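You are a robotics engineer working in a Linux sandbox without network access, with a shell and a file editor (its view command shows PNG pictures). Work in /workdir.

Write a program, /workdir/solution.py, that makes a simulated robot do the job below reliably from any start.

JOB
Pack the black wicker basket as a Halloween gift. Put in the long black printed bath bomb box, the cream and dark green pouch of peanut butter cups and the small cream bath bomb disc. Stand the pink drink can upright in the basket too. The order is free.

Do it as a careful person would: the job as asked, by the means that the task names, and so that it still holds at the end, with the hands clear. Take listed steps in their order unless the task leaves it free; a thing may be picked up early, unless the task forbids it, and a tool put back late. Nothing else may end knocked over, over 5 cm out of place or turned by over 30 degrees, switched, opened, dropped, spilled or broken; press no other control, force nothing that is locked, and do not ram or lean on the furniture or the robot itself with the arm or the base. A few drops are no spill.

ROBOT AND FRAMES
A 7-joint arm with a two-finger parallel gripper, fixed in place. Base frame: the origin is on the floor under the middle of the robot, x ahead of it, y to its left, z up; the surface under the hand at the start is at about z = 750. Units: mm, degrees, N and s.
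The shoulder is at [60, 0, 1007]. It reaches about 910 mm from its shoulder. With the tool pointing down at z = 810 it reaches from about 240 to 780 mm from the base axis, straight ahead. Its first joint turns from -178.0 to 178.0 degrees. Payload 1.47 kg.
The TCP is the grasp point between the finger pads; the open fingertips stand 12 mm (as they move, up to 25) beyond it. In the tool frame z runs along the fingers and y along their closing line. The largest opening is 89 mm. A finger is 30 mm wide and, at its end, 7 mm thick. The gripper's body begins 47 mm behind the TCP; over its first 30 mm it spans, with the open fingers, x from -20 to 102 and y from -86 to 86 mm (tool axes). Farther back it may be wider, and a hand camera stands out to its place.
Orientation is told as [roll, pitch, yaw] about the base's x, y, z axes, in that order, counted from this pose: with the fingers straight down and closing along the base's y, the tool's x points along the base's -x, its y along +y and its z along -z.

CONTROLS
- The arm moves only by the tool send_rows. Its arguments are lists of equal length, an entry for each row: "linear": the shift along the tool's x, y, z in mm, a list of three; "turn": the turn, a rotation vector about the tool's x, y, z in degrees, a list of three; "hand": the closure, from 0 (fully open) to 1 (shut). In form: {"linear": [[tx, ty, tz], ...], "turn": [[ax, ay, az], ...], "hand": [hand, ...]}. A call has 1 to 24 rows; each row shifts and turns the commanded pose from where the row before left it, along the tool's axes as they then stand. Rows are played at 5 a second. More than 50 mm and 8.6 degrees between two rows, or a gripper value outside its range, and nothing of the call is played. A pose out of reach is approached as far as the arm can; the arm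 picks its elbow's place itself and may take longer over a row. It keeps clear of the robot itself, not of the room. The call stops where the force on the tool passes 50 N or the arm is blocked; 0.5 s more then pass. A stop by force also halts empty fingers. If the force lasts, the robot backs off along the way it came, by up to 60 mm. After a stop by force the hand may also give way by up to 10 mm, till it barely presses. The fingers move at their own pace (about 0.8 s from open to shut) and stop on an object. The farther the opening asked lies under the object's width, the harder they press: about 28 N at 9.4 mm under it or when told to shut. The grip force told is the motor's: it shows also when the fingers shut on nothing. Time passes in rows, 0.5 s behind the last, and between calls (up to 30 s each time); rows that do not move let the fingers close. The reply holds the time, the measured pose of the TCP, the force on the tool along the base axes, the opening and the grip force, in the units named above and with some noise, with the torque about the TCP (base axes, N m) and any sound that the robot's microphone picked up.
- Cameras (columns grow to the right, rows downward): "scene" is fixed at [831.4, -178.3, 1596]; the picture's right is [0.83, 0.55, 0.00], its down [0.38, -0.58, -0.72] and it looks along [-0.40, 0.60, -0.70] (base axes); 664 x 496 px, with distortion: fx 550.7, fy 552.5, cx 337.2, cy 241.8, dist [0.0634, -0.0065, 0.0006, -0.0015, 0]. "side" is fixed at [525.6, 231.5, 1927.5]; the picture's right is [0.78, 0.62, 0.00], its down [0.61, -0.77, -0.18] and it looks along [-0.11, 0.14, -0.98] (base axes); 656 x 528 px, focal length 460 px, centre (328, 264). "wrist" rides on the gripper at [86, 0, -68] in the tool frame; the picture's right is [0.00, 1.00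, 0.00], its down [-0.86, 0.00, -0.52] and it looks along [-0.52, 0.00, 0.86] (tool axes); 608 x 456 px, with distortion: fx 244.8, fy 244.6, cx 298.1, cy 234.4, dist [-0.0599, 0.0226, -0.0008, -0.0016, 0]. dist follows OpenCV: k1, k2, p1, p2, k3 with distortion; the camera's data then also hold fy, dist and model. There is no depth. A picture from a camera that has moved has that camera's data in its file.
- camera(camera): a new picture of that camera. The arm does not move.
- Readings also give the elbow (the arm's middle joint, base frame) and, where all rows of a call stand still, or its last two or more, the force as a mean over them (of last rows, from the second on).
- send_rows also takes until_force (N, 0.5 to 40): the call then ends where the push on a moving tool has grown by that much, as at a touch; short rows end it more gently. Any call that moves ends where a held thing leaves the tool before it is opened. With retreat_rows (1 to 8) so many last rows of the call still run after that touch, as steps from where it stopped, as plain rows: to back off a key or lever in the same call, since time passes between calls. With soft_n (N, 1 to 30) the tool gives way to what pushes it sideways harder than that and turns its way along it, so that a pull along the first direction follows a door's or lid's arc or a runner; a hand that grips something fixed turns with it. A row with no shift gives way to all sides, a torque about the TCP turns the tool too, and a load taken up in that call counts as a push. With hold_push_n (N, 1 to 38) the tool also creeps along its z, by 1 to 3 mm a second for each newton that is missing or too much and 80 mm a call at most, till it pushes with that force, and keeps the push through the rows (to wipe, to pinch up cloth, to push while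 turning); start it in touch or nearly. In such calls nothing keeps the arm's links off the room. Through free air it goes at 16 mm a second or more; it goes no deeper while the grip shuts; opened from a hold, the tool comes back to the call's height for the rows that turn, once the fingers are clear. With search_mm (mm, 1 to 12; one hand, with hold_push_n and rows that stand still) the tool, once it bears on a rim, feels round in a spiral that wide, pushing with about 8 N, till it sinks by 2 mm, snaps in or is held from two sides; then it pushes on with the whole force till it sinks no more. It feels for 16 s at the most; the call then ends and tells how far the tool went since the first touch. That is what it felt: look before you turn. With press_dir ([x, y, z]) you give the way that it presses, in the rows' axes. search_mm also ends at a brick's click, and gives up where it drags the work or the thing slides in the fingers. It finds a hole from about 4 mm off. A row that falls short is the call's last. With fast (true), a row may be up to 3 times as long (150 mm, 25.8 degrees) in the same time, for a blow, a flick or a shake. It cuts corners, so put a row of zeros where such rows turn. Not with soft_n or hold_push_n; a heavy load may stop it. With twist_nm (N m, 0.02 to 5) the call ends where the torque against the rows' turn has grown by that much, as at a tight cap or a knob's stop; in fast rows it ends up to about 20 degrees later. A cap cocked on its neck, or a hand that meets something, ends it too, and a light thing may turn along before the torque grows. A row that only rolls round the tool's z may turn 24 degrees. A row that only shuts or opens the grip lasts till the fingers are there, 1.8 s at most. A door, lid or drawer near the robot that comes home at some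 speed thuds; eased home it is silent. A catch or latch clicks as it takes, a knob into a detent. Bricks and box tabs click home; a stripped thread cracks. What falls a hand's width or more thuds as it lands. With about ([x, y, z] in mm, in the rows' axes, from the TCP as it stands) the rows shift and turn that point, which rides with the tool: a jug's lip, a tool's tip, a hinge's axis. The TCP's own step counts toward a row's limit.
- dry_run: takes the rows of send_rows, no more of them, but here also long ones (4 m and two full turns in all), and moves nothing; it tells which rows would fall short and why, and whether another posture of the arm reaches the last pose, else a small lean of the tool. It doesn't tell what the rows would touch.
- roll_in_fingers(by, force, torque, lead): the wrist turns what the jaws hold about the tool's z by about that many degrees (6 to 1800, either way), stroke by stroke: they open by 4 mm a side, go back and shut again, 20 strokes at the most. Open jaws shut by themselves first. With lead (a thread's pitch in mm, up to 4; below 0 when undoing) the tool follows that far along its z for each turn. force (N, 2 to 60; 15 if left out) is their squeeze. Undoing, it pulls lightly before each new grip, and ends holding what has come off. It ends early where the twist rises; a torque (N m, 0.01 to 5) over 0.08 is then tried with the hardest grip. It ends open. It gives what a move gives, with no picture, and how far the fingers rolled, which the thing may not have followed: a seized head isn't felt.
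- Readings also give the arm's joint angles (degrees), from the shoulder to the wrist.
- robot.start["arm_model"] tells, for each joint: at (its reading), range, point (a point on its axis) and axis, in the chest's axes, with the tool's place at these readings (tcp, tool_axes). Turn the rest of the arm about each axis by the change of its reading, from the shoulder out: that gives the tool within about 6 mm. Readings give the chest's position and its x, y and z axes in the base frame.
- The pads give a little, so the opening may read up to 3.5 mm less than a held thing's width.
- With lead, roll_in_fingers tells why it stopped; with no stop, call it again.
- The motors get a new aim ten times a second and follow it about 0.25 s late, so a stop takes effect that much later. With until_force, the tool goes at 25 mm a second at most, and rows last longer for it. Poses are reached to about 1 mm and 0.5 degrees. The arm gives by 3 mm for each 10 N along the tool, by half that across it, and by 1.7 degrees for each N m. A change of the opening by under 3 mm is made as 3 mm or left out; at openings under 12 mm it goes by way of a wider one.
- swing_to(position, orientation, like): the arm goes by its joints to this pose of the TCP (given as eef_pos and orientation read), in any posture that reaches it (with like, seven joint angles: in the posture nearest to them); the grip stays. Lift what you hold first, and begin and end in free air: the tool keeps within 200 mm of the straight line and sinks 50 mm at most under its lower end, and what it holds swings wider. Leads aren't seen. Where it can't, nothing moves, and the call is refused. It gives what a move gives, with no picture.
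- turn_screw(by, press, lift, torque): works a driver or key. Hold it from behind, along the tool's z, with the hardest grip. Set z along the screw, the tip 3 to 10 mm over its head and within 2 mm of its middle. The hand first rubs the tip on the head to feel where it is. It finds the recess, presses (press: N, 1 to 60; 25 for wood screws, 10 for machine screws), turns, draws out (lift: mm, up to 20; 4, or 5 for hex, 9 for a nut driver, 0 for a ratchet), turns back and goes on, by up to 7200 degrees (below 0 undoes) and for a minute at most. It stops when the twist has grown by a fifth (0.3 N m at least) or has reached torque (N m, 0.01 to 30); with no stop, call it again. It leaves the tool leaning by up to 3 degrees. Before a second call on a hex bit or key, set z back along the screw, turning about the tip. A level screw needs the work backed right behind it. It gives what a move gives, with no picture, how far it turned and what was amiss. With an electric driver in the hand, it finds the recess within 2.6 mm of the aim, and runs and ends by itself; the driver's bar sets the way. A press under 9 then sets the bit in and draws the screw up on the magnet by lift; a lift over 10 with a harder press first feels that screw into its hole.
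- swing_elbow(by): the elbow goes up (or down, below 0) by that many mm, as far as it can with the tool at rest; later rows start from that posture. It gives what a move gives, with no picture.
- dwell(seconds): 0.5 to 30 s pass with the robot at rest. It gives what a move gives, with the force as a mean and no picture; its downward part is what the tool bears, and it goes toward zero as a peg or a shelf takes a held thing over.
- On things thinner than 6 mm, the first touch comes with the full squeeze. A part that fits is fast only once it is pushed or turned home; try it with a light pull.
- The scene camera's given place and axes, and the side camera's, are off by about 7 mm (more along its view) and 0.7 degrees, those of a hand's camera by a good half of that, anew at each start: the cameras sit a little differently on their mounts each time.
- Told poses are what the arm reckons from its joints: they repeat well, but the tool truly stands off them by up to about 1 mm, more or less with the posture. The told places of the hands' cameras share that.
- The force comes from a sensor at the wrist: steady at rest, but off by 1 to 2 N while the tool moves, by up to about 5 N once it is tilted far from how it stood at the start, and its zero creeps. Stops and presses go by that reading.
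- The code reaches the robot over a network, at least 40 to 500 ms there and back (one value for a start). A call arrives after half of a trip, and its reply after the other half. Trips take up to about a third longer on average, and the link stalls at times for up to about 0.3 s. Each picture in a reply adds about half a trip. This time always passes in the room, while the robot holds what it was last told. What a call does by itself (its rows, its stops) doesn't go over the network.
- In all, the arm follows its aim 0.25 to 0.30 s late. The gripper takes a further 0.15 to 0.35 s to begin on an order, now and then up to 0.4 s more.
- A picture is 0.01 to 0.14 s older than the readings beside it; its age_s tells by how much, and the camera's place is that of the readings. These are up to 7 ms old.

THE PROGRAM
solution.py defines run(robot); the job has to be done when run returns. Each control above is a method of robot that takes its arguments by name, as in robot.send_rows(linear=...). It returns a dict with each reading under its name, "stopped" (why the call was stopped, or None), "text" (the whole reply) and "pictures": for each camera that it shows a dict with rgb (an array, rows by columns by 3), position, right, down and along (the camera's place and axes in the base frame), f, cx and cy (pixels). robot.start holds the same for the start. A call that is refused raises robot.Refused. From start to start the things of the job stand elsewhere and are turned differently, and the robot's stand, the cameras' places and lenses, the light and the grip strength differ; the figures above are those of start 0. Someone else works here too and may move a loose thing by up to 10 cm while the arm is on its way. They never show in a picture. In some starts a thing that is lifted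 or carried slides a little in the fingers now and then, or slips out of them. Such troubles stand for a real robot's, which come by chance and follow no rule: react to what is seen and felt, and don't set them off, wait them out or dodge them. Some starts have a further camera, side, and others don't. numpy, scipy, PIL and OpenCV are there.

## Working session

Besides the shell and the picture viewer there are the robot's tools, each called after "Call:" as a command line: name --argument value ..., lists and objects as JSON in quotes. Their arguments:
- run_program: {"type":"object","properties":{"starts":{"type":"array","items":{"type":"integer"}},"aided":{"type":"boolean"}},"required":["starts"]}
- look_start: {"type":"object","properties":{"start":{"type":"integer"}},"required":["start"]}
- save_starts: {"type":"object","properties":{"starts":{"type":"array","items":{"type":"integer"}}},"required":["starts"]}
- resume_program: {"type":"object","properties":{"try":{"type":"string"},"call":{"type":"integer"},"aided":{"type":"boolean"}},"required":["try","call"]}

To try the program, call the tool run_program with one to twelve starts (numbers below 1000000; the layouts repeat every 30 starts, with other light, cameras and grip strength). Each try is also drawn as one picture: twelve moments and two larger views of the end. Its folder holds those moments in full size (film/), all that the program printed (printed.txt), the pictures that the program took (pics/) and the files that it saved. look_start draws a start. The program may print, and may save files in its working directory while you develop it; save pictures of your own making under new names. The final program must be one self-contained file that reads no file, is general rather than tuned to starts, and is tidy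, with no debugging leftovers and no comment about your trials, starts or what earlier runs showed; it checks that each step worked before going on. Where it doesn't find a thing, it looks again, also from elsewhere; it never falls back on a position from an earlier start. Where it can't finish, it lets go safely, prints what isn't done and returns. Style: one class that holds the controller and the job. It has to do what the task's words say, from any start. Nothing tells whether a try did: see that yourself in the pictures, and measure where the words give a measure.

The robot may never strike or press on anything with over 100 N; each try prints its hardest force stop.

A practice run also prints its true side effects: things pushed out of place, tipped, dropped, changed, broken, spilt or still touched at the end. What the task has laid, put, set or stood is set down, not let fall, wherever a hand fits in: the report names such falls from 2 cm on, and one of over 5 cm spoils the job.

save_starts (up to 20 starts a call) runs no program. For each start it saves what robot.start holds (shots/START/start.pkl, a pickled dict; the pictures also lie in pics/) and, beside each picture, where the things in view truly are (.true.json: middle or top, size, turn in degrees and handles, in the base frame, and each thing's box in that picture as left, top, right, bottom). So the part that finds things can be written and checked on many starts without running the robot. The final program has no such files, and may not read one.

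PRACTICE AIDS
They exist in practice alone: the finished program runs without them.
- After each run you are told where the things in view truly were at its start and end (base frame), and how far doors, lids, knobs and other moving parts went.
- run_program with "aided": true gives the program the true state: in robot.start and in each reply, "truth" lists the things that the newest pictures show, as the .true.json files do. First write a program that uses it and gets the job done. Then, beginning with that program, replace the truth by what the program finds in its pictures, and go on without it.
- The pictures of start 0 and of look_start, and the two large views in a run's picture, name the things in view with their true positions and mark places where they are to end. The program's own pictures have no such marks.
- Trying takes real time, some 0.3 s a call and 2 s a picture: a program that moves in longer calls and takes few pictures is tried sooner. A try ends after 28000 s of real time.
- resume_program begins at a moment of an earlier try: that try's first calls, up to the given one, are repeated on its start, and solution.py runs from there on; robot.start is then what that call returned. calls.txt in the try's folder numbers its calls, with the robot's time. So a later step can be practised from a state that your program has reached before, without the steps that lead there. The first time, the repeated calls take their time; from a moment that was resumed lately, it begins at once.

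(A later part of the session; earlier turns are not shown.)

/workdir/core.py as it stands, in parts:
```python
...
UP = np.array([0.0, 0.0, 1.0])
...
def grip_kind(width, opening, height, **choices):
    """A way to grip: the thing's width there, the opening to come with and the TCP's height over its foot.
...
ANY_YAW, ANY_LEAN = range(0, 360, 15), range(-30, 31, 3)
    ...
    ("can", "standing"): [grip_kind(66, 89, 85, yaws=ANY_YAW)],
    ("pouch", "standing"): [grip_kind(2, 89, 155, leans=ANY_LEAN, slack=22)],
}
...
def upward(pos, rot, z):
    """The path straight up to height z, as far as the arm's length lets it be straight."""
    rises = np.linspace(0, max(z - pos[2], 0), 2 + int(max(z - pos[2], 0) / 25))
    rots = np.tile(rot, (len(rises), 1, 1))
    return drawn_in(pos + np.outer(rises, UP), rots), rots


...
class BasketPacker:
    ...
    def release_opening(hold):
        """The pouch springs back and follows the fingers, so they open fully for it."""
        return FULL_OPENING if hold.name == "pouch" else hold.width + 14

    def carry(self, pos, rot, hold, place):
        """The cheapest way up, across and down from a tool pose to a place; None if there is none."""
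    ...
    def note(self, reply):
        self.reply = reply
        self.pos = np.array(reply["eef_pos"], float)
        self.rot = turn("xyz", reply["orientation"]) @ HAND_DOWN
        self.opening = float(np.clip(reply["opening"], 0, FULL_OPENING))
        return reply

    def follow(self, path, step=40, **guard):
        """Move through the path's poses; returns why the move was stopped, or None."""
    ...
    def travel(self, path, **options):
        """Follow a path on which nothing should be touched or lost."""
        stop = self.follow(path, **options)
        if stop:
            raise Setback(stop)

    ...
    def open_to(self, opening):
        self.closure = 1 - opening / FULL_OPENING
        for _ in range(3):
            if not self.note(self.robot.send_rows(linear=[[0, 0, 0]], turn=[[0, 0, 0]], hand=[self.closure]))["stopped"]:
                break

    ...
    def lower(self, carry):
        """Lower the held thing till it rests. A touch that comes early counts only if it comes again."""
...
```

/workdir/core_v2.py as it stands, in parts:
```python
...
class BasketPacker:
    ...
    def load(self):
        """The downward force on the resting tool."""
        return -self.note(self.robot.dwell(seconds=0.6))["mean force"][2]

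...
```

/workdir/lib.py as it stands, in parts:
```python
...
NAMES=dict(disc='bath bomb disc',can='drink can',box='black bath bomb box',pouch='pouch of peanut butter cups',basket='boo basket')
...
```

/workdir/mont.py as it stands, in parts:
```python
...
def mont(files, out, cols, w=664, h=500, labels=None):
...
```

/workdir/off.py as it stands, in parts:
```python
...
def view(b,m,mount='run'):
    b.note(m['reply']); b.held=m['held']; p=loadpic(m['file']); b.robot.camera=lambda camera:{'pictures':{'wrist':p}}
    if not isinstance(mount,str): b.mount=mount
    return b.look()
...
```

```bash
cd /workdir && sed -n 830,1110p core.py; cat tail.py; cat mk.sh; cat key.sh
```

```text
        return FULL_OPENING if hold.name == "pouch" else hold.width + 14

    def carry(self, pos, rot, hold, place):
        """The cheapest way up, across and down from a tool pose to a place; None if there is none."""
        load = self.skins[hold.name] @ hold.rot.T + hold.pos
        gap = CARRY_GAP + 12 * (hold.name == "pouch")
        lowest = max(pos[2], place.pos[2] + gap + (RIM_HEIGHT + 8 if place.thing.inside else 20))
        best = Record(cost=np.inf)
        for long_way in (False, True):
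            for extra in range(0, 130, 16):
                cost = 0.15 * extra + 20 * long_way
                if cost >= best.cost:
                    break
                up, down = upward(pos, rot, lowest + extra), backward(upward(place.pos, place.rot, lowest + extra))
                over = across((up[0][-1], rot), (down[0][0], place.rot), long_way)
                whole = joined(up, over, down)
                if not reachable(*whole).all() or np.abs(np.diff(posture(*whole)[0], axis=0)).max() > 40:
                    break
                cost += (squeeze(self.room(swept(load, over) - gap * UP), 30)
                         + squeeze(self.room(swept(load, down)), 8)
                         + squeeze(self.room(swept(np.r_[load, load @ hold.lean.T], up)[min(2, len(up[0]) - 1):]) + 2, 14))
                if cost < best.cost:
                    cost += squeeze(self.arm_room(whole, hold.width), 8)
                if cost < best.cost:
                    best = Record(cost=cost, up=up, over=over, down=down, place=place, gap=gap)
        return best

    def kept_low(self, carry, hold):
        """The carry's way up and across, rising only where something is in the way: what slips then falls less."""
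        load = self.skins[hold.name] @ hold.rot.T + hold.pos
        (up, _), (over, rots) = carry.up, carry.over
        drops = np.zeros(len(over))
        for k in range(len(over)):
            for drop in np.arange(10, (drops[k - 1] if k else over[0, 2] - up[0, 2] - CARRY_GAP) + 1, 10):
                step = over[k:k + 2] - drop * UP, rots[k:k + 2]
                if (self.room(swept(load, step) - (carry.gap - LEVEL) * UP) < 30
                        or self.arm_room(step, hold.width) < 30 or not reachable(*step).all()):
                    break
                drops[k] = drop
        below = up[:, 2] < over[0, 2] - drops[0] - 5
        levels = np.c_[np.r_[drops[0], drops[:-1]], np.r_[drops[:-1], 0]].ravel()
        return joined((up[below], carry.up[1][below]),
                      (over.repeat(2, axis=0) - np.outer(levels, UP), rots.repeat(2, axis=0)))

    def plan_carry(self, pos, rot, hold, places, limit=np.inf):
        best = None
        for place in places:
            if place.cost >= limit - 10:
                break
            carry = self.carry(pos, rot, hold, place)
            if place.cost + carry.cost < limit:
                best, limit = carry, place.cost + carry.cost
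                best.cost = limit
        return best

    def plan(self, thing, inside=True):
        """The cheapest grip on the thing with which it can also be carried and set down."""
        self.map_room(thing.name)
        best, limit, places = None, np.inf, {}
        for grip in self.grips(thing):
            if grip.cost >= limit - 20:
                break
            grip.room = self.arm_room(self.approach(grip.pos, grip.rot), grip.opening)
            cost = grip.cost + squeeze(grip.room, 24)
            if cost >= limit - 20:
                continue
            kind = (grip.hold.width, *np.round(grip.hold.pos), *np.round(grip.hold.rot[:, 2], 2))
            if kind not in places:
                places[kind] = grip.hold, self.places(grip.hold, inside)
            carry = self.plan_carry(grip.pos, grip.rot, grip.hold, places[kind][1], limit - cost)
            if carry:
                best, limit = grip, cost + carry.cost
                best.total, best.carry, best.pick, best.inside = limit, carry, cost, inside
        return best

    def choose(self):
        """The next thing to pack and its grip; a neighbour that hems it in goes first."""
        first, *others = [self.things[name] for name in SLOTS if name in self.things and not self.packed(name)]
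        grip = self.plan(first)
        for other in sorted(others, key=lambda thing: np.linalg.norm(thing.pos - first.pos)):
            if grip is None or (grip.room < 16 and np.linalg.norm(other.pos - first.pos) < 170):
                other_grip = self.plan(other)
                if other_grip:
                    return other, other_grip
        if grip is None:
            raise Setback(f"there is no way to grip and carry the {TITLES[first.name]}")
        return first, grip

    # ------------------------------------------------------------ moving

    def note(self, reply):
        self.reply = reply
        self.pos = np.array(reply["eef_pos"], float)
        self.rot = turn("xyz", reply["orientation"]) @ HAND_DOWN
        self.opening = float(np.clip(reply["opening"], 0, FULL_OPENING))
        return reply

    def follow(self, path, step=40, **guard):
        """Move through the path's poses; returns why the move was stopped, or None."""
        rows, pos, rot = [], self.pos, self.rot
        for goal, goal_rot in zip(*path):
            swing = Rotation.from_matrix(rot.T @ goal_rot).as_rotvec(degrees=True)
            count = int(np.ceil(max(np.linalg.norm(goal - pos) / step, np.linalg.norm(swing) / 8) - 1e-6))
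            for k in range(count):
                axes = rot @ Rotation.from_rotvec(swing * k / count, degrees=True).as_matrix()
                rows.append(((axes.T @ (goal - pos) / count).tolist(), (swing / count).tolist()))
            pos, rot = goal, goal_rot
        for first in range(0, len(rows), 24):
            linear, turns = map(list, zip(*rows[first:first + 24]))
            self.note(self.robot.send_rows(linear=linear, turn=turns, hand=[self.closure] * len(linear), **guard))
            if self.reply["stopped"]:
                return self.reply["stopped"]
        if np.linalg.norm(self.pos - pos) > 8:
            raise Setback("the arm fell short of a pose")
        return None

    def travel(self, path, **options):
        """Follow a path on which nothing should be touched or lost."""
        stop = self.follow(path, **options)
        if stop:
            raise Setback(stop)

    def swing(self, pos, rot):
        """Bring the empty hand to a pose high above the table."""
        if self.pos[2] < TRAVEL_Z - 10:
            self.travel(upward(self.pos, self.rot, TRAVEL_Z))
        angles = Rotation.from_matrix(rot @ HAND_DOWN).as_euler("xyz", degrees=True)
        try:
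            self.note(self.robot.swing_to(position=pos.tolist(), orientation=angles.tolist(),
                                          like=posture(pos, rot)[0].tolist()))
        except self.robot.Refused:
            ways = [across((self.pos, self.rot), (pos, rot), long_way) for long_way in (False, True)]
            self.travel(min(ways, key=lambda way: np.abs(posture(*way)[0][:, 6]).max()))
        if self.reply["stopped"]:
            raise Setback(self.reply["stopped"])

    def open_to(self, opening):
        self.closure = 1 - opening / FULL_OPENING
        for _ in range(3):
            if not self.note(self.robot.send_rows(linear=[[0, 0, 0]], turn=[[0, 0, 0]], hand=[self.closure]))["stopped"]:
                break

    # ------------------------------------------------------------ the job

    def holding(self):
        return self.held is not None and self.opening > 0.5 and abs(self.opening - self.held.width) < 7

    def recheck(self, thing):
        """The thing's pose as the hand's camera sees it now, provided that it is still about there."""
        fit = self.refit([self.look()], thing)
        along, sideways, _ = thing.frame.T @ (fit.pos - thing.pos)
        is_long = thing.name in ("box", "pouch")
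        if (abs(along) > (35 if is_long else 14) or abs(sideways) > 14 or fit.bare > 0.3
                or abs(fit.yaw - thing.yaw) > (12 if is_long else 25)):
            raise Setback(f"the {TITLES[thing.name]} is not where it was")
        xy = thing.pos + thing.frame @ [0 if is_long else along, sideways, 0]
        return placed(thing.name, thing.rest, xy, fit.yaw, thing.inside)

    def pick_up(self, thing, grip):
        """Come down on the thing, looking on the way, and close the fingers on it."""
        path = self.approach(grip.pos, grip.rot)
        self.swing(path[0][0], grip.rot)
        self.open_to(grip.opening)
        self.travel(part_of(path, 0, -4))
        seen = self.recheck(thing)
        spin = seen.frame @ thing.frame.T
        path = self.approach(seen.pos + spin @ (grip.pos - thing.pos), spin @ grip.rot)
        try:
            self.travel(part_of(path, -5, -2), until_force=5)
            self.recheck(seen)
            self.travel(part_of(path, -2, None), until_force=5)
            if self.rate([self.evidence(self.look(), seen.name, seen.inside)], seen).bare > 0.35:
                raise Setback(f"the {TITLES[thing.name]} is not between the fingers")
            self.check_unmoved([self.basket] + [t for t in self.things.values() if not t.inside and t is not thing])
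            self.held = grip.hold
            self.handled.add(thing.name)
            self.idle_looks = 0
            del self.things[thing.name]
            self.open_to(0)
            if not self.holding():
                self.open_to(grip.opening)
                self.held = None
                raise Setback(f"the fingers did not close on the {TITLES[thing.name]}")
        except Setback:
            self.follow(([path[0][-5]], [path[1][-5]]), step=15)
            raise

    def put_down(self, inside):
        """Carry the held thing into the basket or to a free spot on the table, and let go of it there."""
        hold, title = self.held, TITLES[self.held.name]
        carry = self.plan_carry(self.pos, self.rot, hold, self.places(hold, inside))
        if carry is None:
            raise Setback(f"there is no way to set the {title} down")
        path = self.kept_low(carry, hold)
        self.travel(part_of(path, 0, 2), step=13)
        self.travel(part_of(path, 2, None), step=28)
        if not self.holding():
            raise Setback(f"the {title} has left the fingers")
        if inside:
            self.check_unmoved([self.basket])
        self.lower(carry)
        self.open_to(self.release_opening(hold))
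        self.held = None
        self.things[hold.name], self.last_seen[hold.name] = carry.place.thing, carry.place.thing.pos
        self.travel(upward(self.pos, self.rot, self.pos[2] + 65), step=13)

    def lower(self, carry):
        """Lower the held thing till it rests. A touch that comes early counts only if it comes again."""
        place, touch = carry.place, np.inf
        high = carry.down[0][:, 2] > place.pos[2] + 40
        stop = self.follow((carry.down[0][high], carry.down[1][high]), until_force=5)
        for _ in range(6):
            if stop and "left the tool" in stop:
                raise Setback(stop)
            below = carry.down[0][:, 2] < self.pos[2] - 5
            stop = self.follow(joined((carry.down[0][below], carry.down[1][below]),
                                      ([place.pos - 10 * UP], [place.rot])), step=3, until_force=3)
            if self.pos[2] < place.pos[2] + 4 or abs(self.pos[2] - touch) < 2.5:
                break
            touch = self.pos[2]
        if self.pos[2] > place.pos[2] + 42 or not self.holding():
            raise Setback(f"the {TITLES[self.held.name]} did not come to rest where it should")

    def recover(self):
        """After a setback: stand what is still in the hand on the table, and open the hand."""
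        if self.held:
            self.note(self.robot.dwell(seconds=1))
            self.last_seen[self.held.name] = self.pos
            if self.holding():
                try:
                    self.put_down(inside=False)
                except (Setback, self.robot.Refused):
                    if self.holding():
                        self.follow(([self.pos * [1, 1, 0] + TABLE_Z * UP], [self.rot]), until_force=4)
                        self.open_to(self.release_opening(self.held))
            self.held = None
        if self.pos[2] < TRAVEL_Z - 10:
            self.follow(upward(self.pos, self.rot, TRAVEL_Z), step=20)
        self.open_to(FULL_OPENING)

    def pack_found(self):
        """Pack every thing whose place is known, checking the basket after each."""
        while not all(self.packed(name) for name in self.things):
            thing, grip = self.choose()
            self.map_room(thing.name)
            self.pick_up(thing, grip)
            self.put_down(grip.inside)
            known = list(self.things)
            self.inspect()
            for name in known:
                if name not in self.things:
                    raise Setback(f"the {TITLES[name]} is not seen where it was put")

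    def pack(self):
        """Do the job; after each setback, look afresh. Give up when three looks in a row lead to no grip."""
        self.map_table([self.make_view(camera, self.robot.start) for camera in self.robot.start["pictures"]])
        for attempt in range(14):
            self.idle_looks += 1
            try:
                self.survey((0, 8, -8)[attempt % 3])
                self.pack_found()
                missing = [TITLES[name] for name in SLOTS if name not in self.things]
                if not missing:
                    print("The basket is packed.")
                    return
                raise Setback("not found: " + ", ".join(missing))
            except (Setback, self.robot.Refused) as setback:
                print(f"Setback: {setback}.")
                with contextlib.suppress(Setback, self.robot.Refused):
                    self.recover()
            if self.idle_looks >= 3:
                break
        print("Not packed:", ", ".join(TITLES[name] for name in SLOTS if not self.packed(name)))


def run(robot):
    BasketPacker(robot).pack()


# ================= development logging (not part of the final program)
import pickle, time, traceback
np.set_printoptions(precision=1, suppress=True, linewidth=220)
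TRUE = dict(disc='bath bomb disc', can='drink can', box='black bath bomb box', pouch='pouch of peanut butter cups', basket='boo basket')
class Spy:
    def __init__(s, r):
        s.r = r; s.Refused = r.Refused; s.start = r.start; s.th = {}; s.f = open('log.txt', 'w'); s.n = 0; s.t = 0; s.p = None; s.see(r.start); s.views = []
    def log(s, *a): print('[%d %.0fs]' % (s.n, s.t), *a, file=s.f, flush=True)
    def see(s, r):
        s.t = r.get('t', s.t); s.p = r.get('eef_pos', s.p)
        for t in r.get('truth', []):
            o = s.th.get(t['name'])
            if o and 'centre' in t and not any(w in t['name'] for w in ('tag', 'flap', 'wrapped', 'candy', 'spider', 'socks')) and t['name'] != getattr(s, 'busy', None) and np.linalg.norm(np.subtract(o['centre'], t['centre'])) > 5:
                s.log('MOVED', t['name'], o['centre'], o.get('yaw'), '->', t['centre'], t.get('yaw'), t.get('tilt'), 'tcp', s.p)
            s.th[t['name']] = t
    def __getattr__(s, k):
        if k == 'busy': raise AttributeError
        def f(**kw):
            s.n += 1
            r = getattr(s.r, k)(**kw); s.see(r)
            if r.get('stopped'): s.log('STOP', k, r['stopped'].replace('the force on the tool changed by as much as was asked', 'FORCE').split(';')[0][10:], r.get('eef_pos'), r.get('force'), 'open', r.get('opening'))
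            if 'heard' in r.get('text', ''): s.log('SOUND', r['text'][r['text'].index('heard') - 20:][:80].replace(chr(10), ' '))
            return r
        return f
class Dev(BasketPacker):
    def err(s, f):
        t = s.robot.th.get(TRUE[f.name]); o = '%s %s%s %s y%.0f q%.2f-%.2f bare%.2f px%d' % (f.name, f.rest[0], ' in' if f.inside else '', np.round(f.pos[:2]), f.yaw, f.fill, f.spill, f.bare, f.pixels)
        if f.name == 'can': o += ' pink%.2f' % f.pink
        if f.name == 'pouch': o += ' green%.2f' % f.green
        if t: o += ' ERR %s yaw %s tilt %s z %s' % ((f.pos[:2] - t['centre'][:2]) @ f.frame[:2, :2], None if 'yaw' not in t else round(wrap(f.yaw - t['yaw'], 180)), t.get('tilt'), t['centre'][2])
        return o
    def look(s):
        v = super().look(); s.robot.views.append(dict(n=s.robot.n, pos=s.pos, rot=s.rot, opening=s.opening, held=s.held, mount=s.mount, things=dict(s.things), basket=s.basket, truth=dict(s.robot.th), reply={k: v for k, v in s.reply.items() if k not in ('pictures', 'truth')}))
        return v
    def search(s, views, name, inside):
        F = super().search(views, name, inside); s.cands = getattr(s, 'cands', []) + F; return F
    def find(s, name, *views):
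        s.cands = []; e = s.last_seen.get(name); f = super().find(name, *views); C = sorted(s.cands, key=lambda c: -s.belief(c, e)); b = C[0]
        o = [c for c in C if c.rest != b.rest or np.linalg.norm(c.pos - b.pos) > 60][:1]
        s.robot.log('find' if f else 'NOTFOUND', s.err(b), 'belief %.2f' % s.belief(b, e), *['next %.2f %s %s' % (s.belief(c, e), c.rest, c.pos[:2]) for c in o]); return f
    def rate(s, clues, thing):
        f = super().rate(clues, thing)
        if traceback.extract_stack()[-2].name == 'pick_up': s.robot.log('last', s.err(f))
        return f
    def refine(s, clues, thing, steps=(8, 4, 2, 1)):
        f = super().refine(clues, thing, steps)
        if steps[0] != 8: s.robot.log('refit', len(clues), s.err(f), 'shift %.0f turn %.0f' % (np.linalg.norm(f.pos - thing.pos), f.yaw - thing.yaw))
        return f
    def choose(s):
        t0 = time.time(); s.robot.busy = None; t, g = super().choose()
        s.robot.log('PLAN', 'uv', (s.basket.frame.T @ (g.carry.place.thing.pos - s.basket.pos))[:2], t.name, t.rest, 'tilt', g.tilt, 'lean', g.lean, 'w', g.hold.width, 'room', g.room, 'cost %.0f %.0f' % (g.cost, g.total), 'j', np.round(posture(g.pos, g.rot)[0]), '%.0fs' % (time.time() - t0))
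        return t, g
    def state(s):
        o = 'tcp %s open %.1f gf %.0f j %s' % (s.pos, s.opening, s.reply['grasp_force'], np.round(s.reply['joint angles']))
        t = s.robot.th.get(getattr(s.robot, 'busy', None))
        if t: o += ' | at %s tilt %s' % (t['centre'], t.get('tilt'))
        if t and s.held: o += ' slide %s' % (s.rot.T @ (t['centre'] - s.pos) - s.held.pos)
        return o
    def lower(s, carry):
        s.robot.log('lower', s.state()); super().lower(carry)
    def inspect(s):
        if getattr(s, 'aimed', None) == 'pouch': s.robot.log('after', s.state(), s.reply['force'])
        return super().inspect()
    def kept_low(s, carry, hold):
        p = super().kept_low(carry, hold); z = np.round(p[0][:, 2] - p[0][0, 2]); d = np.linalg.norm(np.diff(p[0][:, :2], axis=0), axis=1)
        s.robot.log('LOW', *['%d:%d' % (h, d[z[1:] == h].sum()) for h in np.unique(z) if d[z[1:] == h].sum() > 10]); return p
    def check_unmoved(s, things):
        v = s.look_at_scene(); s.look_at_scene = lambda: v; V = [v] + s.scene_views
        C = [cv2.morphologyEx(np.uint8(x.cloth > 0.5), cv2.MORPH_OPEN, round_kernel(2)) for x in V]
        s.robot.log('unmoved', *['%s %s' % (t.name, ' '.join('%.3f' % (c[m].sum() / (m.sum() + 1)) for c in C)) for t in things for m in [s.mask(v, parts_of(t))]])
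        try: super().check_unmoved(things)
        finally: del s.look_at_scene
    def open_to(s, opening):
        if opening == 0 and getattr(s, 'aimed', None): s.robot.busy = TRUE[s.aimed]
        super().open_to(opening)
        if opening == 0 or s.held: s.robot.log('open_to', opening, s.state())
    def pick_up(s, thing, grip):
        s.aimed = thing.name; return super().pick_up(thing, grip)
def run(robot):
    spy = Spy(robot); d = Dev(spy); t0 = time.time()
    import builtins
    globals()['print'] = lambda *a, **k: builtins.print(*a, **k) if k else (spy.log('PRINT', *a), builtins.print(*[str(x)[:90] for x in a]))
    try: d.pack()
    except Exception: spy.log(traceback.format_exc()); builtins.print(traceback.format_exc()[-300:])
    spy.log('END real %.0f' % (time.time() - t0))
    plain = lambda o: {k: plain(v) for k, v in o.items()} if isinstance(o, dict) else o
    pickle.dump(spy.views, open('views.pkl', 'wb'))
    if d.clutter is not None: cv2.imwrite('clutter.png', np.clip((d.clutter - 750) * .7, 0, 255).astype(np.uint8)[::-1])
cat core.py tail.py > solution.py
for d in "$@"; do echo "== $d"; grep -E "MOVED|PRINT|NOTFOUND|SOUND|left the|Error|Trace|PLAN|END" $d/log.txt | cut -c1-170; done
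```

```bash
cd /workdir && cat exp_pouch.py; grep -n "def release" -A32 core_v2.py; grep -n "def load" -A10 core_v2.py; ls runs; ls runs/013_start8 runs/013_start8/pics
```

```text
def run(robot):
    spy = Spy(robot); d = Dev(spy); T = spy.th; spy.busy = TRUE['pouch']
    d.clutter = np.zeros(MAP_X.shape, np.float32); d.mount = np.zeros(6); opn = lambda o: BasketPacker.open_to(d, o)
    for az in (-45, 45):
        if TRUE['pouch'] in T: break
        d.swing(*viewpoint(bearing(d.pos) + az, 450, 1230, 33)); d.look()
    t = T[TRUE['pouch']]; p = placed('pouch', 'standing', t['centre'], t['yaw'])
    def load(): return -d.note(spy.dwell(seconds=0.6))['mean force'][2]
    def go(pos, rot, **k): return d.follow(([pos], [rot]), **k)
    def free(pos, rot, zero):
        go(pos + 65 * UP, rot, step=13); v = load() - zero
        if v > 1: go(pos, rot, step=13)
        return v < 1
    try:
        g = [g for g in d.grips(p) if g.lean == 0][0]; rot = g.rot; xy = g.pos * [1, 1, 0]
        d.swing(*[a[0] for a in d.approach(g.pos, rot)]); opn(89); go(xy + 1020 * UP, rot); zero = load(); spy.log('tilt', g.tilt)
        for h in HEIGHTS:
            pos = xy + (750 + h) * UP; go(pos, rot, step=20); opn(0); o = d.opening
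            s1 = go(pos + 100 * UP, rot, step=20); go(pos + 100 * UP + 60 * rot[:, 1], rot, step=25); go(pos + 100 * UP, rot, step=25); w = load() - zero; d.look(); c = T[TRUE['pouch']]['centre']
            go(pos + 30 * UP, rot, step=20); go(pos - 10 * UP, rot, step=3, until_force=3); pos = d.pos; res = 'stuck'
            opn(89)
            if free(pos, rot, zero): res = 'free'
            elif go(pos - 20 * UP, rot, step=5) or free(pos, rot, zero): res = 'push20'
            elif go(pos - 40 * UP, rot, step=5) or free(pos, rot, zero): res = 'push40'
            elif go(pos, turn('z', 25) @ rot) or go(pos, turn('z', -25) @ rot) or go(pos, rot) or free(pos, rot, zero): res = 'roll'
            elif go(pos + 30 * rot[:, 1], rot, step=8) or go(pos - 30 * rot[:, 1], rot, step=8) or go(pos, rot, step=8) or free(pos, rot, zero): res = 'side'
            d.look(); c2 = T[TRUE['pouch']]['centre']; spy.log('RES h', h, 'open %.1f w %.1f hang %.0f down %.0f' % (o, w, 947 - c[2], pos[2] - 750), res, c2)
            if res == 'stuck' or c2[2] < 825: break
            xy = (np.array(c2) + rot[:, 0] * 0) * [1, 1, 0]
    except Exception: spy.log(traceback.format_exc())
795:    def release_opening(hold):
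796-        return min(max(hold.width + 14, 30), FULL_OPENING)
797-
798-    def carry(self, pos, rot, hold, place):
799-        """The cheapest way up, across and down from a tool pose to a place; None if there is none."""
800-        load = self.skins[hold.name] @ hold.rot.T + hold.pos
801-        gap = CARRY_GAP + 12 * (hold.name == "pouch")
802-        lowest = max(pos[2], place.pos[2] + gap + (RIM_HEIGHT + 8 if place.thing.inside else 20))
803-        best = Record(cost=np.inf)
804-        for long_way in (False, True):
805-            for extra in range(0, 130, 16):
806-                cost = 0.15 * extra + 20 * long_way
807-                if cost >= best.cost:
808-                    break
809-                up, down = upward(pos, rot, lowest + extra), backward(upward(place.pos, place.rot, lowest + extra))
810-                over = across((up[0][-1], rot), (down[0][0], place.rot), long_way)
811-                whole = joined(up, over, down)
812-                if not reachable(*whole).all() or np.abs(np.diff(posture(*whole)[0], axis=0)).max() > 40:
813-                    break
814-                cost += (squeeze(self.room(swept(load, over) - gap * UP), 30)
815-                         + squeeze(self.room(swept(load, down)), 8)
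816-                         + squeeze(self.room(swept(np.r_[load, load @ hold.lean.T], up)[min(2, len(up[0]) - 1):]) + 2, 14))
817-                if cost < best.cost:
818-                    cost += squeeze(self.arm_room(whole, hold.width), 8)
819-                if cost < best.cost:
820-                    best = Record(cost=cost, up=up, over=over, down=down, place=place)
821-        return best
822-
823-    def plan_carry(self, pos, rot, hold, places, limit=np.inf):
824-        best = None
825-        for place in places:
826-            if place.cost >= limit - 10:
827-                break
--
1003:    def release(self, hold, hanging):
1004-        """Open and rise; if the pouch's weight still hangs on the fingers, lower it again and open wider."""
1005-        pos, rot = self.pos, self.rot
1006-        for wider in (0, 25, 50):
1007-            self.open_to(min(self.release_opening(hold) + wider, FULL_OPENING))
1008-            self.held = None
1009-            self.follow(upward(pos, rot, pos[2] + 65), step=10)
1010-            if hold.name != "pouch" or self.load() < hanging - 1.1:
1011-                return
1012-            self.follow(([pos], [rot]), until_force=5)
1013-
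1014-    def recover(self):
1015-        """After a setback: stand what is still in the hand on the table, and open the hand."""
1016-        if self.held:
1017-            self.load()
1018-            self.last_seen[self.held.name] = self.pos
1019-            if self.holding():
1020-                try:
1021-                    self.put_down(inside=False)
1022-                except (Setback, self.robot.Refused):
1023-                    if self.holding():
1024-                        self.follow(([self.pos * [1, 1, 0] + TABLE_Z * UP], [self.rot]), until_force=4)
1025-                        self.open_to(self.release_opening(self.held))
1026-            self.held = None
1027-        if self.pos[2] < TRAVEL_Z - 10:
1028-            self.follow(upward(self.pos, self.rot, TRAVEL_Z), step=20)
1029-        self.open_to(FULL_OPENING)
1030-
1031-    def pack_found(self):
1032-        """Pack every thing whose place is known, checking the basket after each."""
1033-        while not all(self.packed(name) for name in self.things):
1034-            thing, grip = self.choose()
1035-            self.map_room(thing.name)
919:    def load(self):
920-        """The downward force on the resting tool."""
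921-        return -self.note(self.robot.dwell(seconds=0.6))["mean force"][2]
922-
923-    # ------------------------------------------------------------ the job
924-
925-    def holding(self):
926-        return self.held is not None and self.opening > 0.5 and abs(self.opening - self.held.width) < 7
927-
928-    def recheck(self, thing):
929-        """The thing's pose as the hand's camera sees it now, provided that it is still about there."""
003_start0
004_start1
004_start11
004_start12
004_start13
004_start15
004_start2
004_start21
004_start29
004_start3
004_start5
004_start8
004_start9
005_start1
005_start14
005_start20
006_start1
006_start20
007_start0
007_start1
007_start15
007_start3
008_start15
008_start2
008_start25
008_start3
009_start10
009_start11
009_start4
009_start5
009_start6
009_start7
009_start8
009_start9
010_start10
010_start2
010_start25
010_start6
011_start12
011_start13
011_start14
011_start16
011_start17
011_start18
011_start19
011_start20
012_start12
013_start13
013_start2
013_start25
013_start8
runs/013_start8:
calls.txt
film
film.png
log.txt
pics
printed.txt
solution.py

runs/013_start8/pics:
000_scene.json
000_scene.png
000_side.json
000_side.png
000_wrist.json
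000_wrist.png
014_wrist.json
014_wrist.png
021_wrist.json
021_wrist.png
030_wrist.json
030_wrist.png
037_wrist.json
037_wrist.png
046_wrist.json
046_wrist.png
064_wrist.json
064_wrist.png
072_wrist.json
072_wrist.png
080_wrist.json
080_wrist.png
```

```bash
cd /workdir && for d in 008_start3 008_start15 009_start9 009_start11 011_start14; do echo "== $d"; grep -E "left the|SOUND|PRINT|open_to 0" runs/$d/log.txt | cut -c1-200; done
```

```text
== 008_start3
[29 53s] open_to 0 tcp [360.5 546.3 782.1] open 16.0 gf 28 j [ 63.  40.   1.  92. -14.  46. -97.] | at [362.0, 546.0, 774.0] tilt 0 slide [-1.8 -0.1 -1.1]
[30 56s] STOP send_rows  row 6: the held thing left the tool [360.0, 546.4, 854.9] [0.1, -0.2, 0.2] open 0.0
[30 56s] PRINT Looking again (stopped in row 6: the held thing left the tool; the commanded pose is now the measured one).
[66 123s] open_to 0 tcp [360.6 547.8 783.2] open 16.0 gf 28 j [ 63.  40.   1.  92. -14.  46. -98.] | at [362.0, 548.0, 774.0] tilt 0 slide [-1.4  0.4 -0.1]
[91 181s] open_to 0 tcp [827.5 118.5 830.7] open 35.3 gf 28 j [10. 59. -2. 56. -2. 45. 10.] | at [829.0, 119.0, 804.0] tilt 0 slide [ 1.2 -0.5  1.2]
[114 234s] open_to 0 tcp [715.8 397.5 835.6] open 65.2 gf 28 j [31. 55.  1. 62. -2. 42.  2.] | at [714.0, 397.0, 807.0] tilt 0 slide [-2.1 -0.5  0.4]
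[138 284s] open_to 0 tcp [ 589.4 -332.1  928.4] open 1.6 gf 24 j [-31.  33.  -1.  78.   1.  69.  36.] | at [600.0, -327.0, 845.0] tilt None slide [ -0.8 -11.9   2.9]
[154 326s] PRINT The basket is packed.
== 008_start15
[29 54s] open_to 0 tcp [469.2   5.7 834.7] open 66.0 gf 28 j [  1.  -5.   0. 154.  -2.  17.   2.] | at [468.0, 6.0, 807.0] tilt 0 slide [-1.3 -0.4 -0.1]
[52 106s] open_to 0 tcp [414.6 -60.4 783.1] open 16.1 gf 28 j [ -6.   6.  -2. 144.  -8.  39. -24.] | at [414.0, -61.0, 773.0] tilt 0 slide [-0.7  0.3  0.7]
[77 167s] open_to 0 tcp [ 577.3 -563.5  830.5] open 35.2 gf 25 j [-42.  66.  -3.  43. -16.  61.  79.] | at [580.0, -564.0, 805.0] tilt 6 slide [-0.5  0.  -0.6]
[100 216s] open_to 0 tcp [ 109.8 -752.1  928.1] open 1.6 gf 25 j [-85.  53.  -4.  49.   6.  63.  -8.] | at [120.0, -752.0, 846.0] tilt None slide [ 0.9 -9.8  1.9]
[101 218s] STOP send_rows  row 6: the held thing left the tool [109.6, -740.6, 996.7] [-0.4, -0.2, 0.6] open 0.0
[101 218s] PRINT Looking again (stopped in row 6: the held thing left the tool; the commanded pose is now the measured one).
[137 279s] open_to 0 tcp [  95.3 -751.8  927.5] open 1.6 gf 25 j [-86.  52.  -3.  50.   3.  62.  -3.] | at [109.0, -754.0, 846.0] tilt None slide [  2.8 -13.5   1.8]
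[154 322s] PRINT The basket is packed.
== 009_start9
[29 63s] open_to 0 tcp [466.7  24.1 781.4] open 50.8 gf 27 j [  5.  10.  -0. 140.  -8.  33. -55.] | at [466.0, 22.0, 774.0] tilt 0 slide [-2.2  0.2  0.1]
[31 69s] STOP send_rows  row 15: the held thing left the tool [436.4, -51.4, 1021.6] [-0.2, 0.3, -0.1] open 14.0
[31 69s] SOUND None
[31 69s] PRINT Looking again (stopped in row 15: the held thing left the tool; the commanded pose is now the measured one).
[32 70s] SOUND None
[67 147s] open_to 0 tcp [ 655.3 -480.3  831. ] open 35.7 gf 24 j [-39.  60.  -0.  53.   0.  52. -88.] | at [660.0, -485.0, 807.0] tilt 16 slide [-0.6  0.  -1.1]
[71 156s] PRINT Looking again (the basket is not where it was).
[114 257s] open_to 0 tcp [ 557.5 -400.8  830.8] open 35.3 gf 27 j [-38.  41.  -1.  81.   1.  58. -78.] | at [558.0, -401.0, 804.0] tilt 0 slide [0.2 0.6 0.8]
[116 262s] STOP send_rows  row 8: the held thing left the tool [504.3, -357.7, 1022.5] [-0.7, 0.1, -0.2] open 0.0
[116 262s] SOUND None
[116 262s] PRINT Looking again (stopped in row 8: the held thing left the tool; the commanded pose is now the measured one).
[152 339s] open_to 0 tcp [ 546.8 -395.   830.4] open 35.3 gf 24 j [-38.  38.  -1.  86.   1.  56. -75.] | at [548.0, -394.0, 804.0] tilt 0 slide [ 1.4 -0.2  0.4]
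[156 347s] PRINT Looking again (the basket is not where it was).
[160 357s] STOP send_rows  row 2: the held thing left the tool [561.2, -400.5, 1000.5] [-0.6, 0.0, -0.3] open 17.1
[160 357s] SOUND None
[195 440s] open_to 0 tcp [ 711.7 -133.1  834.6] open 65.1 gf 27 j [-13.  34.   1.  99.   7.  28. -18.] | at [712.0, -133.0, 807.0] tilt 0 slide [ 0.3 -0.1  0.2]
[199 449s] PRINT Looking again (the basket is not where it was).
[201 455s] STOP send_rows  row 12: the held thing left the tool [701.7, -160.4, 1077.0] [-0.4, 0.1, -0.2] open 45.8
[201 455s] SOUND None
[236 534s] open_to 0 tcp [ 180.7 -642.3  927.9] open 1.8 gf 24 j [-78.  40.  -3.  67.   2.  73. -78.] | at [183.0, -633.0, 845.0] tilt None slide [ 2.4 -9.5  2.4]
[251 578s] PRINT Looking again (there is no way to grip and carry the bath bomb box).
[276 630s] PRINT Looking again (there is no way to grip and carry the bath bomb box).
[301 682s] PRINT Looking again (there is no way to grip and carry the bath bomb box).
[302 689s] PRINT Not packed: bath bomb box, drink can
== 009_start11
[29 59s] open_to 0 tcp [523.   50.8 781. ] open 49.6 gf 23 j [  5.  20.   0. 125.   2.  40.  18.] | at [523.0, 51.0, 773.0] tilt 0 slide [-0.  -0.2  0.5]
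[52 114s] open_to 0 tcp [ 636.9 -455.2  830.8] open 35.5 gf 24 j [-37.  57.  -1.  56.  -1.  57.  10.] | at [637.0, -456.0, 804.0] tilt 0 slide [0.6 0.4 0.9]
[76 174s] open_to 0 tcp [ 552.9 -214.6  835.2] open 65.9 gf 23 j [-14.  22.  -4. 112. -25.  48. 105.] | at [553.0, -215.0, 808.0] tilt 0 slide [ 0.5 -0.2 -0.1]
[78 178s] STOP send_rows  row 6: the held thing left the tool [552.8, -214.6, 1031.1] [0.5, 0.5, 0.5] open 5.5
[78 178s] SOUND None
[78 178s] PRINT Looking again (stopped in row 6: the held thing left the tool; the commanded pose is now the measured one).
[114 246s] open_to 0 tcp [ 544.2 -205.4  834.9] open 65.1 gf 23 j [-13.  20.  -4. 115. -26.  47. 106.] | at [544.0, -206.0, 808.0] tilt 0 slide [ 0.8  0.  -0.3]
[137 299s] open_to 0 tcp [  86.2 -754.4  927.7] open 1.5 gf 20 j [-93.  52.  -1.  53.  23.  61. -60.] | at [93.0, -749.0, 846.0] tilt None slide [ 0.9 -8.7  1.7]
[152 341s] PRINT Looking again (the drink can is not seen where it was put).
[177 381s] PRINT Looking again (not found: drink can).
[202 425s] PRINT Looking again (not found: drink can).
[227 468s] PRINT Looking again (not found: drink can).
[252 513s] PRINT Looking again (not found: drink can).
[277 554s] PRINT Looking again (not found: drink can).
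[302 597s] PRINT Looking again (not found: drink can).
[303 600s] PRINT Not packed: drink can
== 011_start14
[32 54s] open_to 0 tcp [137.4 398.6 781.7] open 50.0 gf 28 j [ 75.  10.   5. 139.  -8.  34. -40.] | at [139.0, 398.0, 773.0] tilt 0 slide [-1.4  0.9  1.3]
[55 108s] STOP send_rows  row 1: the held thing left the tool [565.2, 592.2, 829.4] [0.3, 0.4, 0.3] open 35.1
[56 109s] open_to 0 tcp [565.2 592.1 829.1] open 35.1 gf 28 j [ 49.  62.   2.  51.  -2.  49. -88.] | at [570.0, 598.0, 807.0] tilt 19 slide [ 0.5  0.3 -2.6]
[80 167s] open_to 0 tcp [321.7 603.9 835.2] open 65.2 gf 28 j [ 66.  33.   1. 101.  -7.  26.  12.] | at [322.0, 603.0, 808.0] tilt 0 slide [-0.5  0.7 -0.5]
[82 172s] STOP send_rows  row 12: the held thing left the tool [362.1, 531.1, 1027.5] [0.3, 0.3, 0.7] open 13.6
[82 172s] SOUND ], [0.0, 0.0, 1.0]] heard: thud stopped in row 12: the held thing left the tool;
[82 172s] PRINT Setback: stopped in row 12: the held thing left the tool; the commanded pose is now the measured one.
[122 244s] open_to 0 tcp [375.8 509.9 843.1] open 65.9 gf 28 j [58. 40.  0. 78. -1. 71. -1.] | at [377.0, 512.0, 807.0] tilt 0 slide [ 2.4 -0.  -0.3]
[147 299s] open_to 0 tcp [784.2  82.  912.2] open 1.5 gf 24 j [  3.  49.   1.  57.  10.  63. -46.] | at [785.0, 84.0, 846.0] tilt None slide [ 1.4 -0.8  2.4]
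[160 332s] PRINT Setback: the bath bomb box is not seen where it was put.
[187 375s] PRINT Setback: not found: bath bomb box.
[214 417s] PRINT Setback: not found: bath bomb box.
[241 461s] PRINT Setback: not found: bath bomb box.
[242 464s] PRINT Not packed: bath bomb box
```

```bash
cd /workdir && python3 - <<'E'
import re
s=open('core.py').read()
s=s.replace('''("pouch", "standing"): [grip_kind(2, 89, 155, leans=ANY_LEAN, slack=22)],''','''("pouch", "standing"): [grip_kind(2, 89, 177, leans=ANY_LEAN, slack=4)],''')
s=s.replace('''        self.lower(carry)
        self.open_to(self.release_opening(hold))
        self.held = None
        self.things[hold.name], self.last_seen[hold.name] = carry.place.thing, carry.place.thing.pos
        self.travel(upward(self.pos, self.rot, self.pos[2] + 65), step=13)
''','''        laden = self.load()
        self.lower(carry)
        self.things[hold.name], self.last_seen[hold.name] = carry.place.thing, carry.place.thing.pos
        self.let_go(laden)

    def let_go(self, laden):
        """Open and rise. The pouch's seal can catch on a finger; if its weight stays there, dip the hand to unhook it."""
        hold, pos, rot = self.held, self.pos, self.rot
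        self.open_to(self.release_opening(hold))
        self.held = None
        for dip in (0, 15, 30, 45, 45):
            self.travel(upward(self.pos, rot, pos[2] + 50), step=13)
            if hold.name != "pouch" or self.load() < laden - 1.3:
                break
            self.follow(([pos - dip * UP], [rot]), step=5, until_force=6)
''')
s=s.replace('''    # ------------------------------------------------------------ the job
''','''    def load(self):
        """The downward force on the resting tool."""
        return -self.note(self.robot.dwell(seconds=0.6))["mean force"][2]

    # ------------------------------------------------------------ the job
''')
open('core.py','w').write(s)
E
grep -n "pouch\", \"standing" core_v2.py core.py; tail -30 runs/009_start9/log.txt | cut -c1-220; cat runs/009_start9/calls.txt | sed -n '196,215p' | cut -c1-120; ls runs/009_start9/film | head -30
```

```text
core_v2.py:195:    ("pouch", "standing"): [Record(yaws=(0, 180), width=2, opening=76, height=178, along=(0,), across=14)],
core.py:206:    ("pouch", "standing"): [grip_kind(2, 89, 177, leans=ANY_LEAN, slack=4)],
[227 508s] find box l [ 508. -334.] y39 q0.79-0.04 bare0.04 px28246 ERR [-1.2  7.3] yaw 0 tilt 90 z 768.0 belief 0.75 next 0.24 standing [ 508.  -335.8]
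[227 508s] PLAN uv [63.2 46.2] pouch standing tilt 0 lean 0.0 w 2 room 98.0 cost 8 23 j [-79.  40.  -0.  67.   0.  73. -79.] 3s
[231 523s] refit 1 pouch s [ 185. -628.] y178 q0.84-0.12 bare0.08 px8411 green0.04 ERR [-1.  1.] yaw 3 tilt 0 z 847.0 shift 4 turn -1
[233 527s] refit 1 pouch s [ 185. -628.] y178 q0.76-0.17 bare0.12 px13496 green0.02 ERR [-1.   1.1] yaw 3 tilt 0 z 847.0 shift 4 turn 0
[235 531s] last pouch s [ 181. -628.] y178 q0.73-0.27 bare0.10 px26564 green0.01 ERR [3.  1.1] yaw 3 tilt 0 z 847.0
[236 534s] open_to 0 tcp [ 180.7 -642.3  927.9] open 1.8 gf 24 j [-78.  40.  -3.  67.   2.  73. -78.] | at [183.0, -633.0, 845.0] tilt None slide [ 2.4 -9.5  2.4]
[239 542s] load 2.47 tcp [ 337.8 -314.3 1180.7] open 1.8 gf 24 j [-57.  -8.   8.  90.   1.  97. -76.] | at [337.0, -316.0, 1084.0] tilt None slide [-1.8  0.5 16.2]
[240 542s] refit 1 basket s [ 354. -235.] y225 q0.85-0.42 bare0.04 px31135 ERR [-4.5  1.7] yaw 0 tilt 0 z 846.0 shift 4 turn 0
[242 557s] STOP send_rows  row 20: FORCE [337.5, -313.4, 935.8] [-0.9, 0.6, 0.4] open 1.8
[243 559s] open_to 30 tcp [ 337.5 -313.3  934.7] open 30.1 gf 0 j [-58.  -8.  10. 131.   2.  57. -77.] | at [338.0, -316.0, 852.0] tilt None slide [-1.1  2.5  2.2]
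[245 563s] load 0.27 tcp [ 337.3 -313.2 1000.9] open 30.1 gf 0 j [-58. -11.   8. 123.   2.  68. -77.] | at [340.0, -321.0, 851.0] tilt None
[251 578s] refit 2 basket s [ 350. -236.] y225 q0.73-0.30 bare0.06 px101824 ERR [-0.5 -0.3] yaw 0 tilt 0 z 846.0 shift 0 turn 0
[251 578s] refit 2 pouch s in [ 334. -327.] y204 q0.93-0.34 bare0.01 px11016 green0.05 ERR [8.1 3.4] yaw None tilt None z 851.0 shift 14 turn -3
[251 578s] PRINT Looking again (there is no way to grip and carry the bath bomb box).
[272 617s] find basket s [ 351. -237.] y45 q0.77-0.32 bare0.03 px181795 ERR [ 0.9 -0.8] yaw 0 tilt 0 z 846.0 belief 0.57 next -0.02 standing [  469.7 -1004.8]
[276 630s] refit 2 basket s [ 350. -236.] y225 q0.73-0.30 bare0.06 px101911 ERR [-0.9 -1.2] yaw 0 tilt 0 z 846.0 shift 2 turn 0
[276 630s] refit 2 pouch s in [ 334. -328.] y204 q0.93-0.35 bare0.01 px11006 green0.05 ERR [8.7 3.8] yaw None tilt None z 851.0 shift 16 turn -3
[276 630s] find can l [ 765. -225.] y146 q0.74-0.03 bare0.11 px17530 pink0.28 ERR [ 1.1 -0.7] yaw -90 tilt 90 z 783.0 belief 0.71 next 0.21 standing [ 758. -222.]
[276 630s] find disc s in [ 292. -394.] y16 q0.96-0.45 bare0.00 px511 ERR [   72. -1355.] yaw 44 tilt 0 z 23.0 belief 0.52 next 0.26 lying [ 289. -392.]
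[276 630s] find box l [ 508. -334.] y39 q0.77-0.03 bare0.05 px30383 ERR [-1.1  7.3] yaw 0 tilt 90 z 768.0 belief 0.74 next 0.23 standing [ 508.2 -334. ]
[276 630s] PRINT Looking again (there is no way to grip and carry the bath bomb box).
[297 670s] find basket s [ 352. -237.] y45 q0.78-0.34 bare0.03 px180392 ERR [ 1.5 -1. ] yaw 0 tilt 0 z 846.0 belief 0.56
[301 682s] refit 2 basket s [ 350. -236.] y225 q0.72-0.30 bare0.06 px101705 ERR [-0.5 -1. ] yaw 0 tilt 0 z 846.0 shift 2 turn -0
[301 682s] refit 2 pouch s in [ 337. -324.] y201 q0.90-0.26 bare0.01 px10137 green0.05 ERR [4.2 2.1] yaw None tilt None z 851.0 shift 11 turn -6
[301 682s] refit 2 disc s in [ 294. -393.] y16 q0.96-0.48 bare0.00 px512 ERR [   80.2 -1354.6] yaw 44 tilt 0 z 23.0 shift 3 turn 0
[301 682s] find can l [ 765. -225.] y146 q0.74-0.10 bare0.12 px16597 pink0.26 ERR [ 0.5 -0.4] yaw -90 tilt 90 z 783.0 belief 0.63 next 0.15 standing [ 758. -222.]
[301 682s] find box l [ 508. -334.] y39 q0.76-0.04 bare0.05 px31489 ERR [-1.1  7.3] yaw 0 tilt 90 z 768.0 belief 0.72 next 0.23 standing [ 508.5 -331.3]
[301 682s] PRINT Looking again (there is no way to grip and carry the bath bomb box).
[302 689s] PRINT Not packed: bath bomb box, drink can
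[302 689s] END real 1060
196 442.7 s send_rows
197 447.7 s send_rows
198 449.3 s dwell
199 449.8 s camera
200 451.6 s dwell
201 455.1 s send_rows
202 456.7 s send_rows
203 458.8 s send_rows
204 462.6 s swing_to
205 463.1 s camera
206 466.0 s swing_to
207 466.4 s camera
208 468.8 s swing_to
209 469.3 s camera
210 472.2 s swing_to
211 472.6 s camera
212 475.7 s swing_to
213 476.3 s camera
214 478.4 s swing_to
215 478.9 s camera
00_0s.png
01_24s.png
02_60s.png
03_95s.png
04_124s.png
05_158s.png
06_203s.png
07_257s.png
08_323s.png
09_448s.png
10_559s.png
11_690s.png
```

```bash
cd /workdir && cat mont.py; cat off.py; ls runs/009_start9/pics | grep wrist.png | sed -n '55,90p' | tr '\n' ' '
```

```text
import sys, cv2, numpy as np
def mont(files, out, cols, w=664, h=500, labels=None):
    ims=[]
    for k,f in enumerate(files):
        im=cv2.imread(f) if isinstance(f,str) else f
        s=min(w/im.shape[1],h/im.shape[0])
        im=cv2.resize(im,None,fx=s,fy=s,interpolation=cv2.INTER_AREA if s<1 else cv2.INTER_CUBIC)
        c=np.zeros((h,w,3),np.uint8); c[:im.shape[0],:im.shape[1]]=im[:h,:w]
        cv2.putText(c,labels[k] if labels else (f[-28:] if isinstance(f,str) else str(k)),(3,14),0,0.45,(255,255,0),1)
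        ims.append(c)
    while len(ims)%cols: ims.append(np.zeros((h,w,3),np.uint8))
    cv2.imwrite(out,np.vstack([np.hstack(ims[i:i+cols]) for i in range(0,len(ims),cols)]))
if __name__=='__main__':
    mont(sys.argv[5:],sys.argv[1],int(sys.argv[2]),int(sys.argv[3]),int(sys.argv[4]))
import sys,time,importlib
from lib import *
import core
from core import *
from mont import mont
TRUE=NAMES
class Fake: pass
def load(d):
    M=pickle.load(open(d+'/views.pkl','rb')); F=sorted(glob.glob(d+'/pics/*wrist.png'))[1:]
    assert len(M)==len(F),(d,len(M),len(F))
    for m,f in zip(M,F): m['file']=f
    r=Fake(); r.start=M[0]['reply']; return BasketPacker(r),M
def view(b,m,mount='run'):
    b.note(m['reply']); b.held=m['held']; p=loadpic(m['file']); b.robot.camera=lambda camera:{'pictures':{'wrist':p}}
    if not isinstance(mount,str): b.mount=mount
    return b.look()
def true(m,n):
    t=m['truth'][NAMES[n]]; return t
172_wrist.png 174_wrist.png 176_wrist.png 181_wrist.png 183_wrist.png 185_wrist.png 191_wrist.png 200_wrist.png 202_wrist.png 204_wrist.png 206_wrist.png 208_wrist.png 211_wrist.png 213_wrist.png 215_wrist.png 217_wrist.png 219_wrist.png 222_wrist.png 224_wrist.png 229_wrist.png 231_wrist.png 233_wrist.png 239_wrist.png 245_wrist.png 247_wrist.png 249_wrist.png 252_wrist.png 254_wrist.png 256_wrist.png 258_wrist.png 260_wrist.png 262_wrist.png 264_wrist.png 267_wrist.png 269_wrist.png 273_wrist.png 
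```

View /workdir/runs/009_start9/film/11_690s.png

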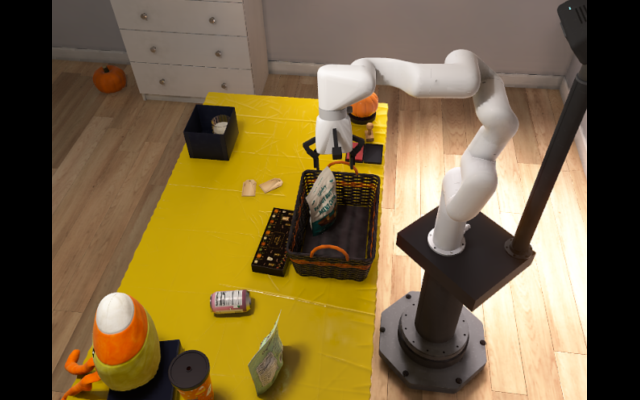

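```bash
cd /workdir && cat > t_can.py <<'E'
from off import *
ims=[];lab=[]
b,M=load('runs/009_start9')
for m in M:
    if 202<=m['n']<=226:
        v=view(b,m,m['mount']); c=np.array([765,-225,783.]); q=v.project@(c-v.eye); p=q[:2]/q[2]; r=int(90*245/q[2])
        if q[2]>0 and r<p[0]<608-r and r<p[1]<456-r:
            ims.append(v.rgb[int(p[1])-r:int(p[1])+r,int(p[0])-r:int(p[0])+r,::-1].copy()); lab.append(str(m['n']))
b,M=load('runs/011_start13')
for m in M:
    t=m['truth'].get(NAMES['can'])
    if t and m['n']<90 and len(ims)<16:
        v=view(b,m,m['mount']); c=np.array(t['centre'],float); q=v.project@(c-v.eye); p=q[:2]/q[2]; r=int(90*245/q[2])
        if q[2]>0 and r<p[0]<608-r and r<p[1]<456-r and q[2]<560:
            ims.append(v.rgb[int(p[1])-r:int(p[1])+r,int(p[0])-r:int(p[0])+r,::-1].copy()); lab.append(str(m['n']))
mont(ims,'v/a.png',5,260,260,lab)
E
python3 t_can.py
```

```text
(no output)
```

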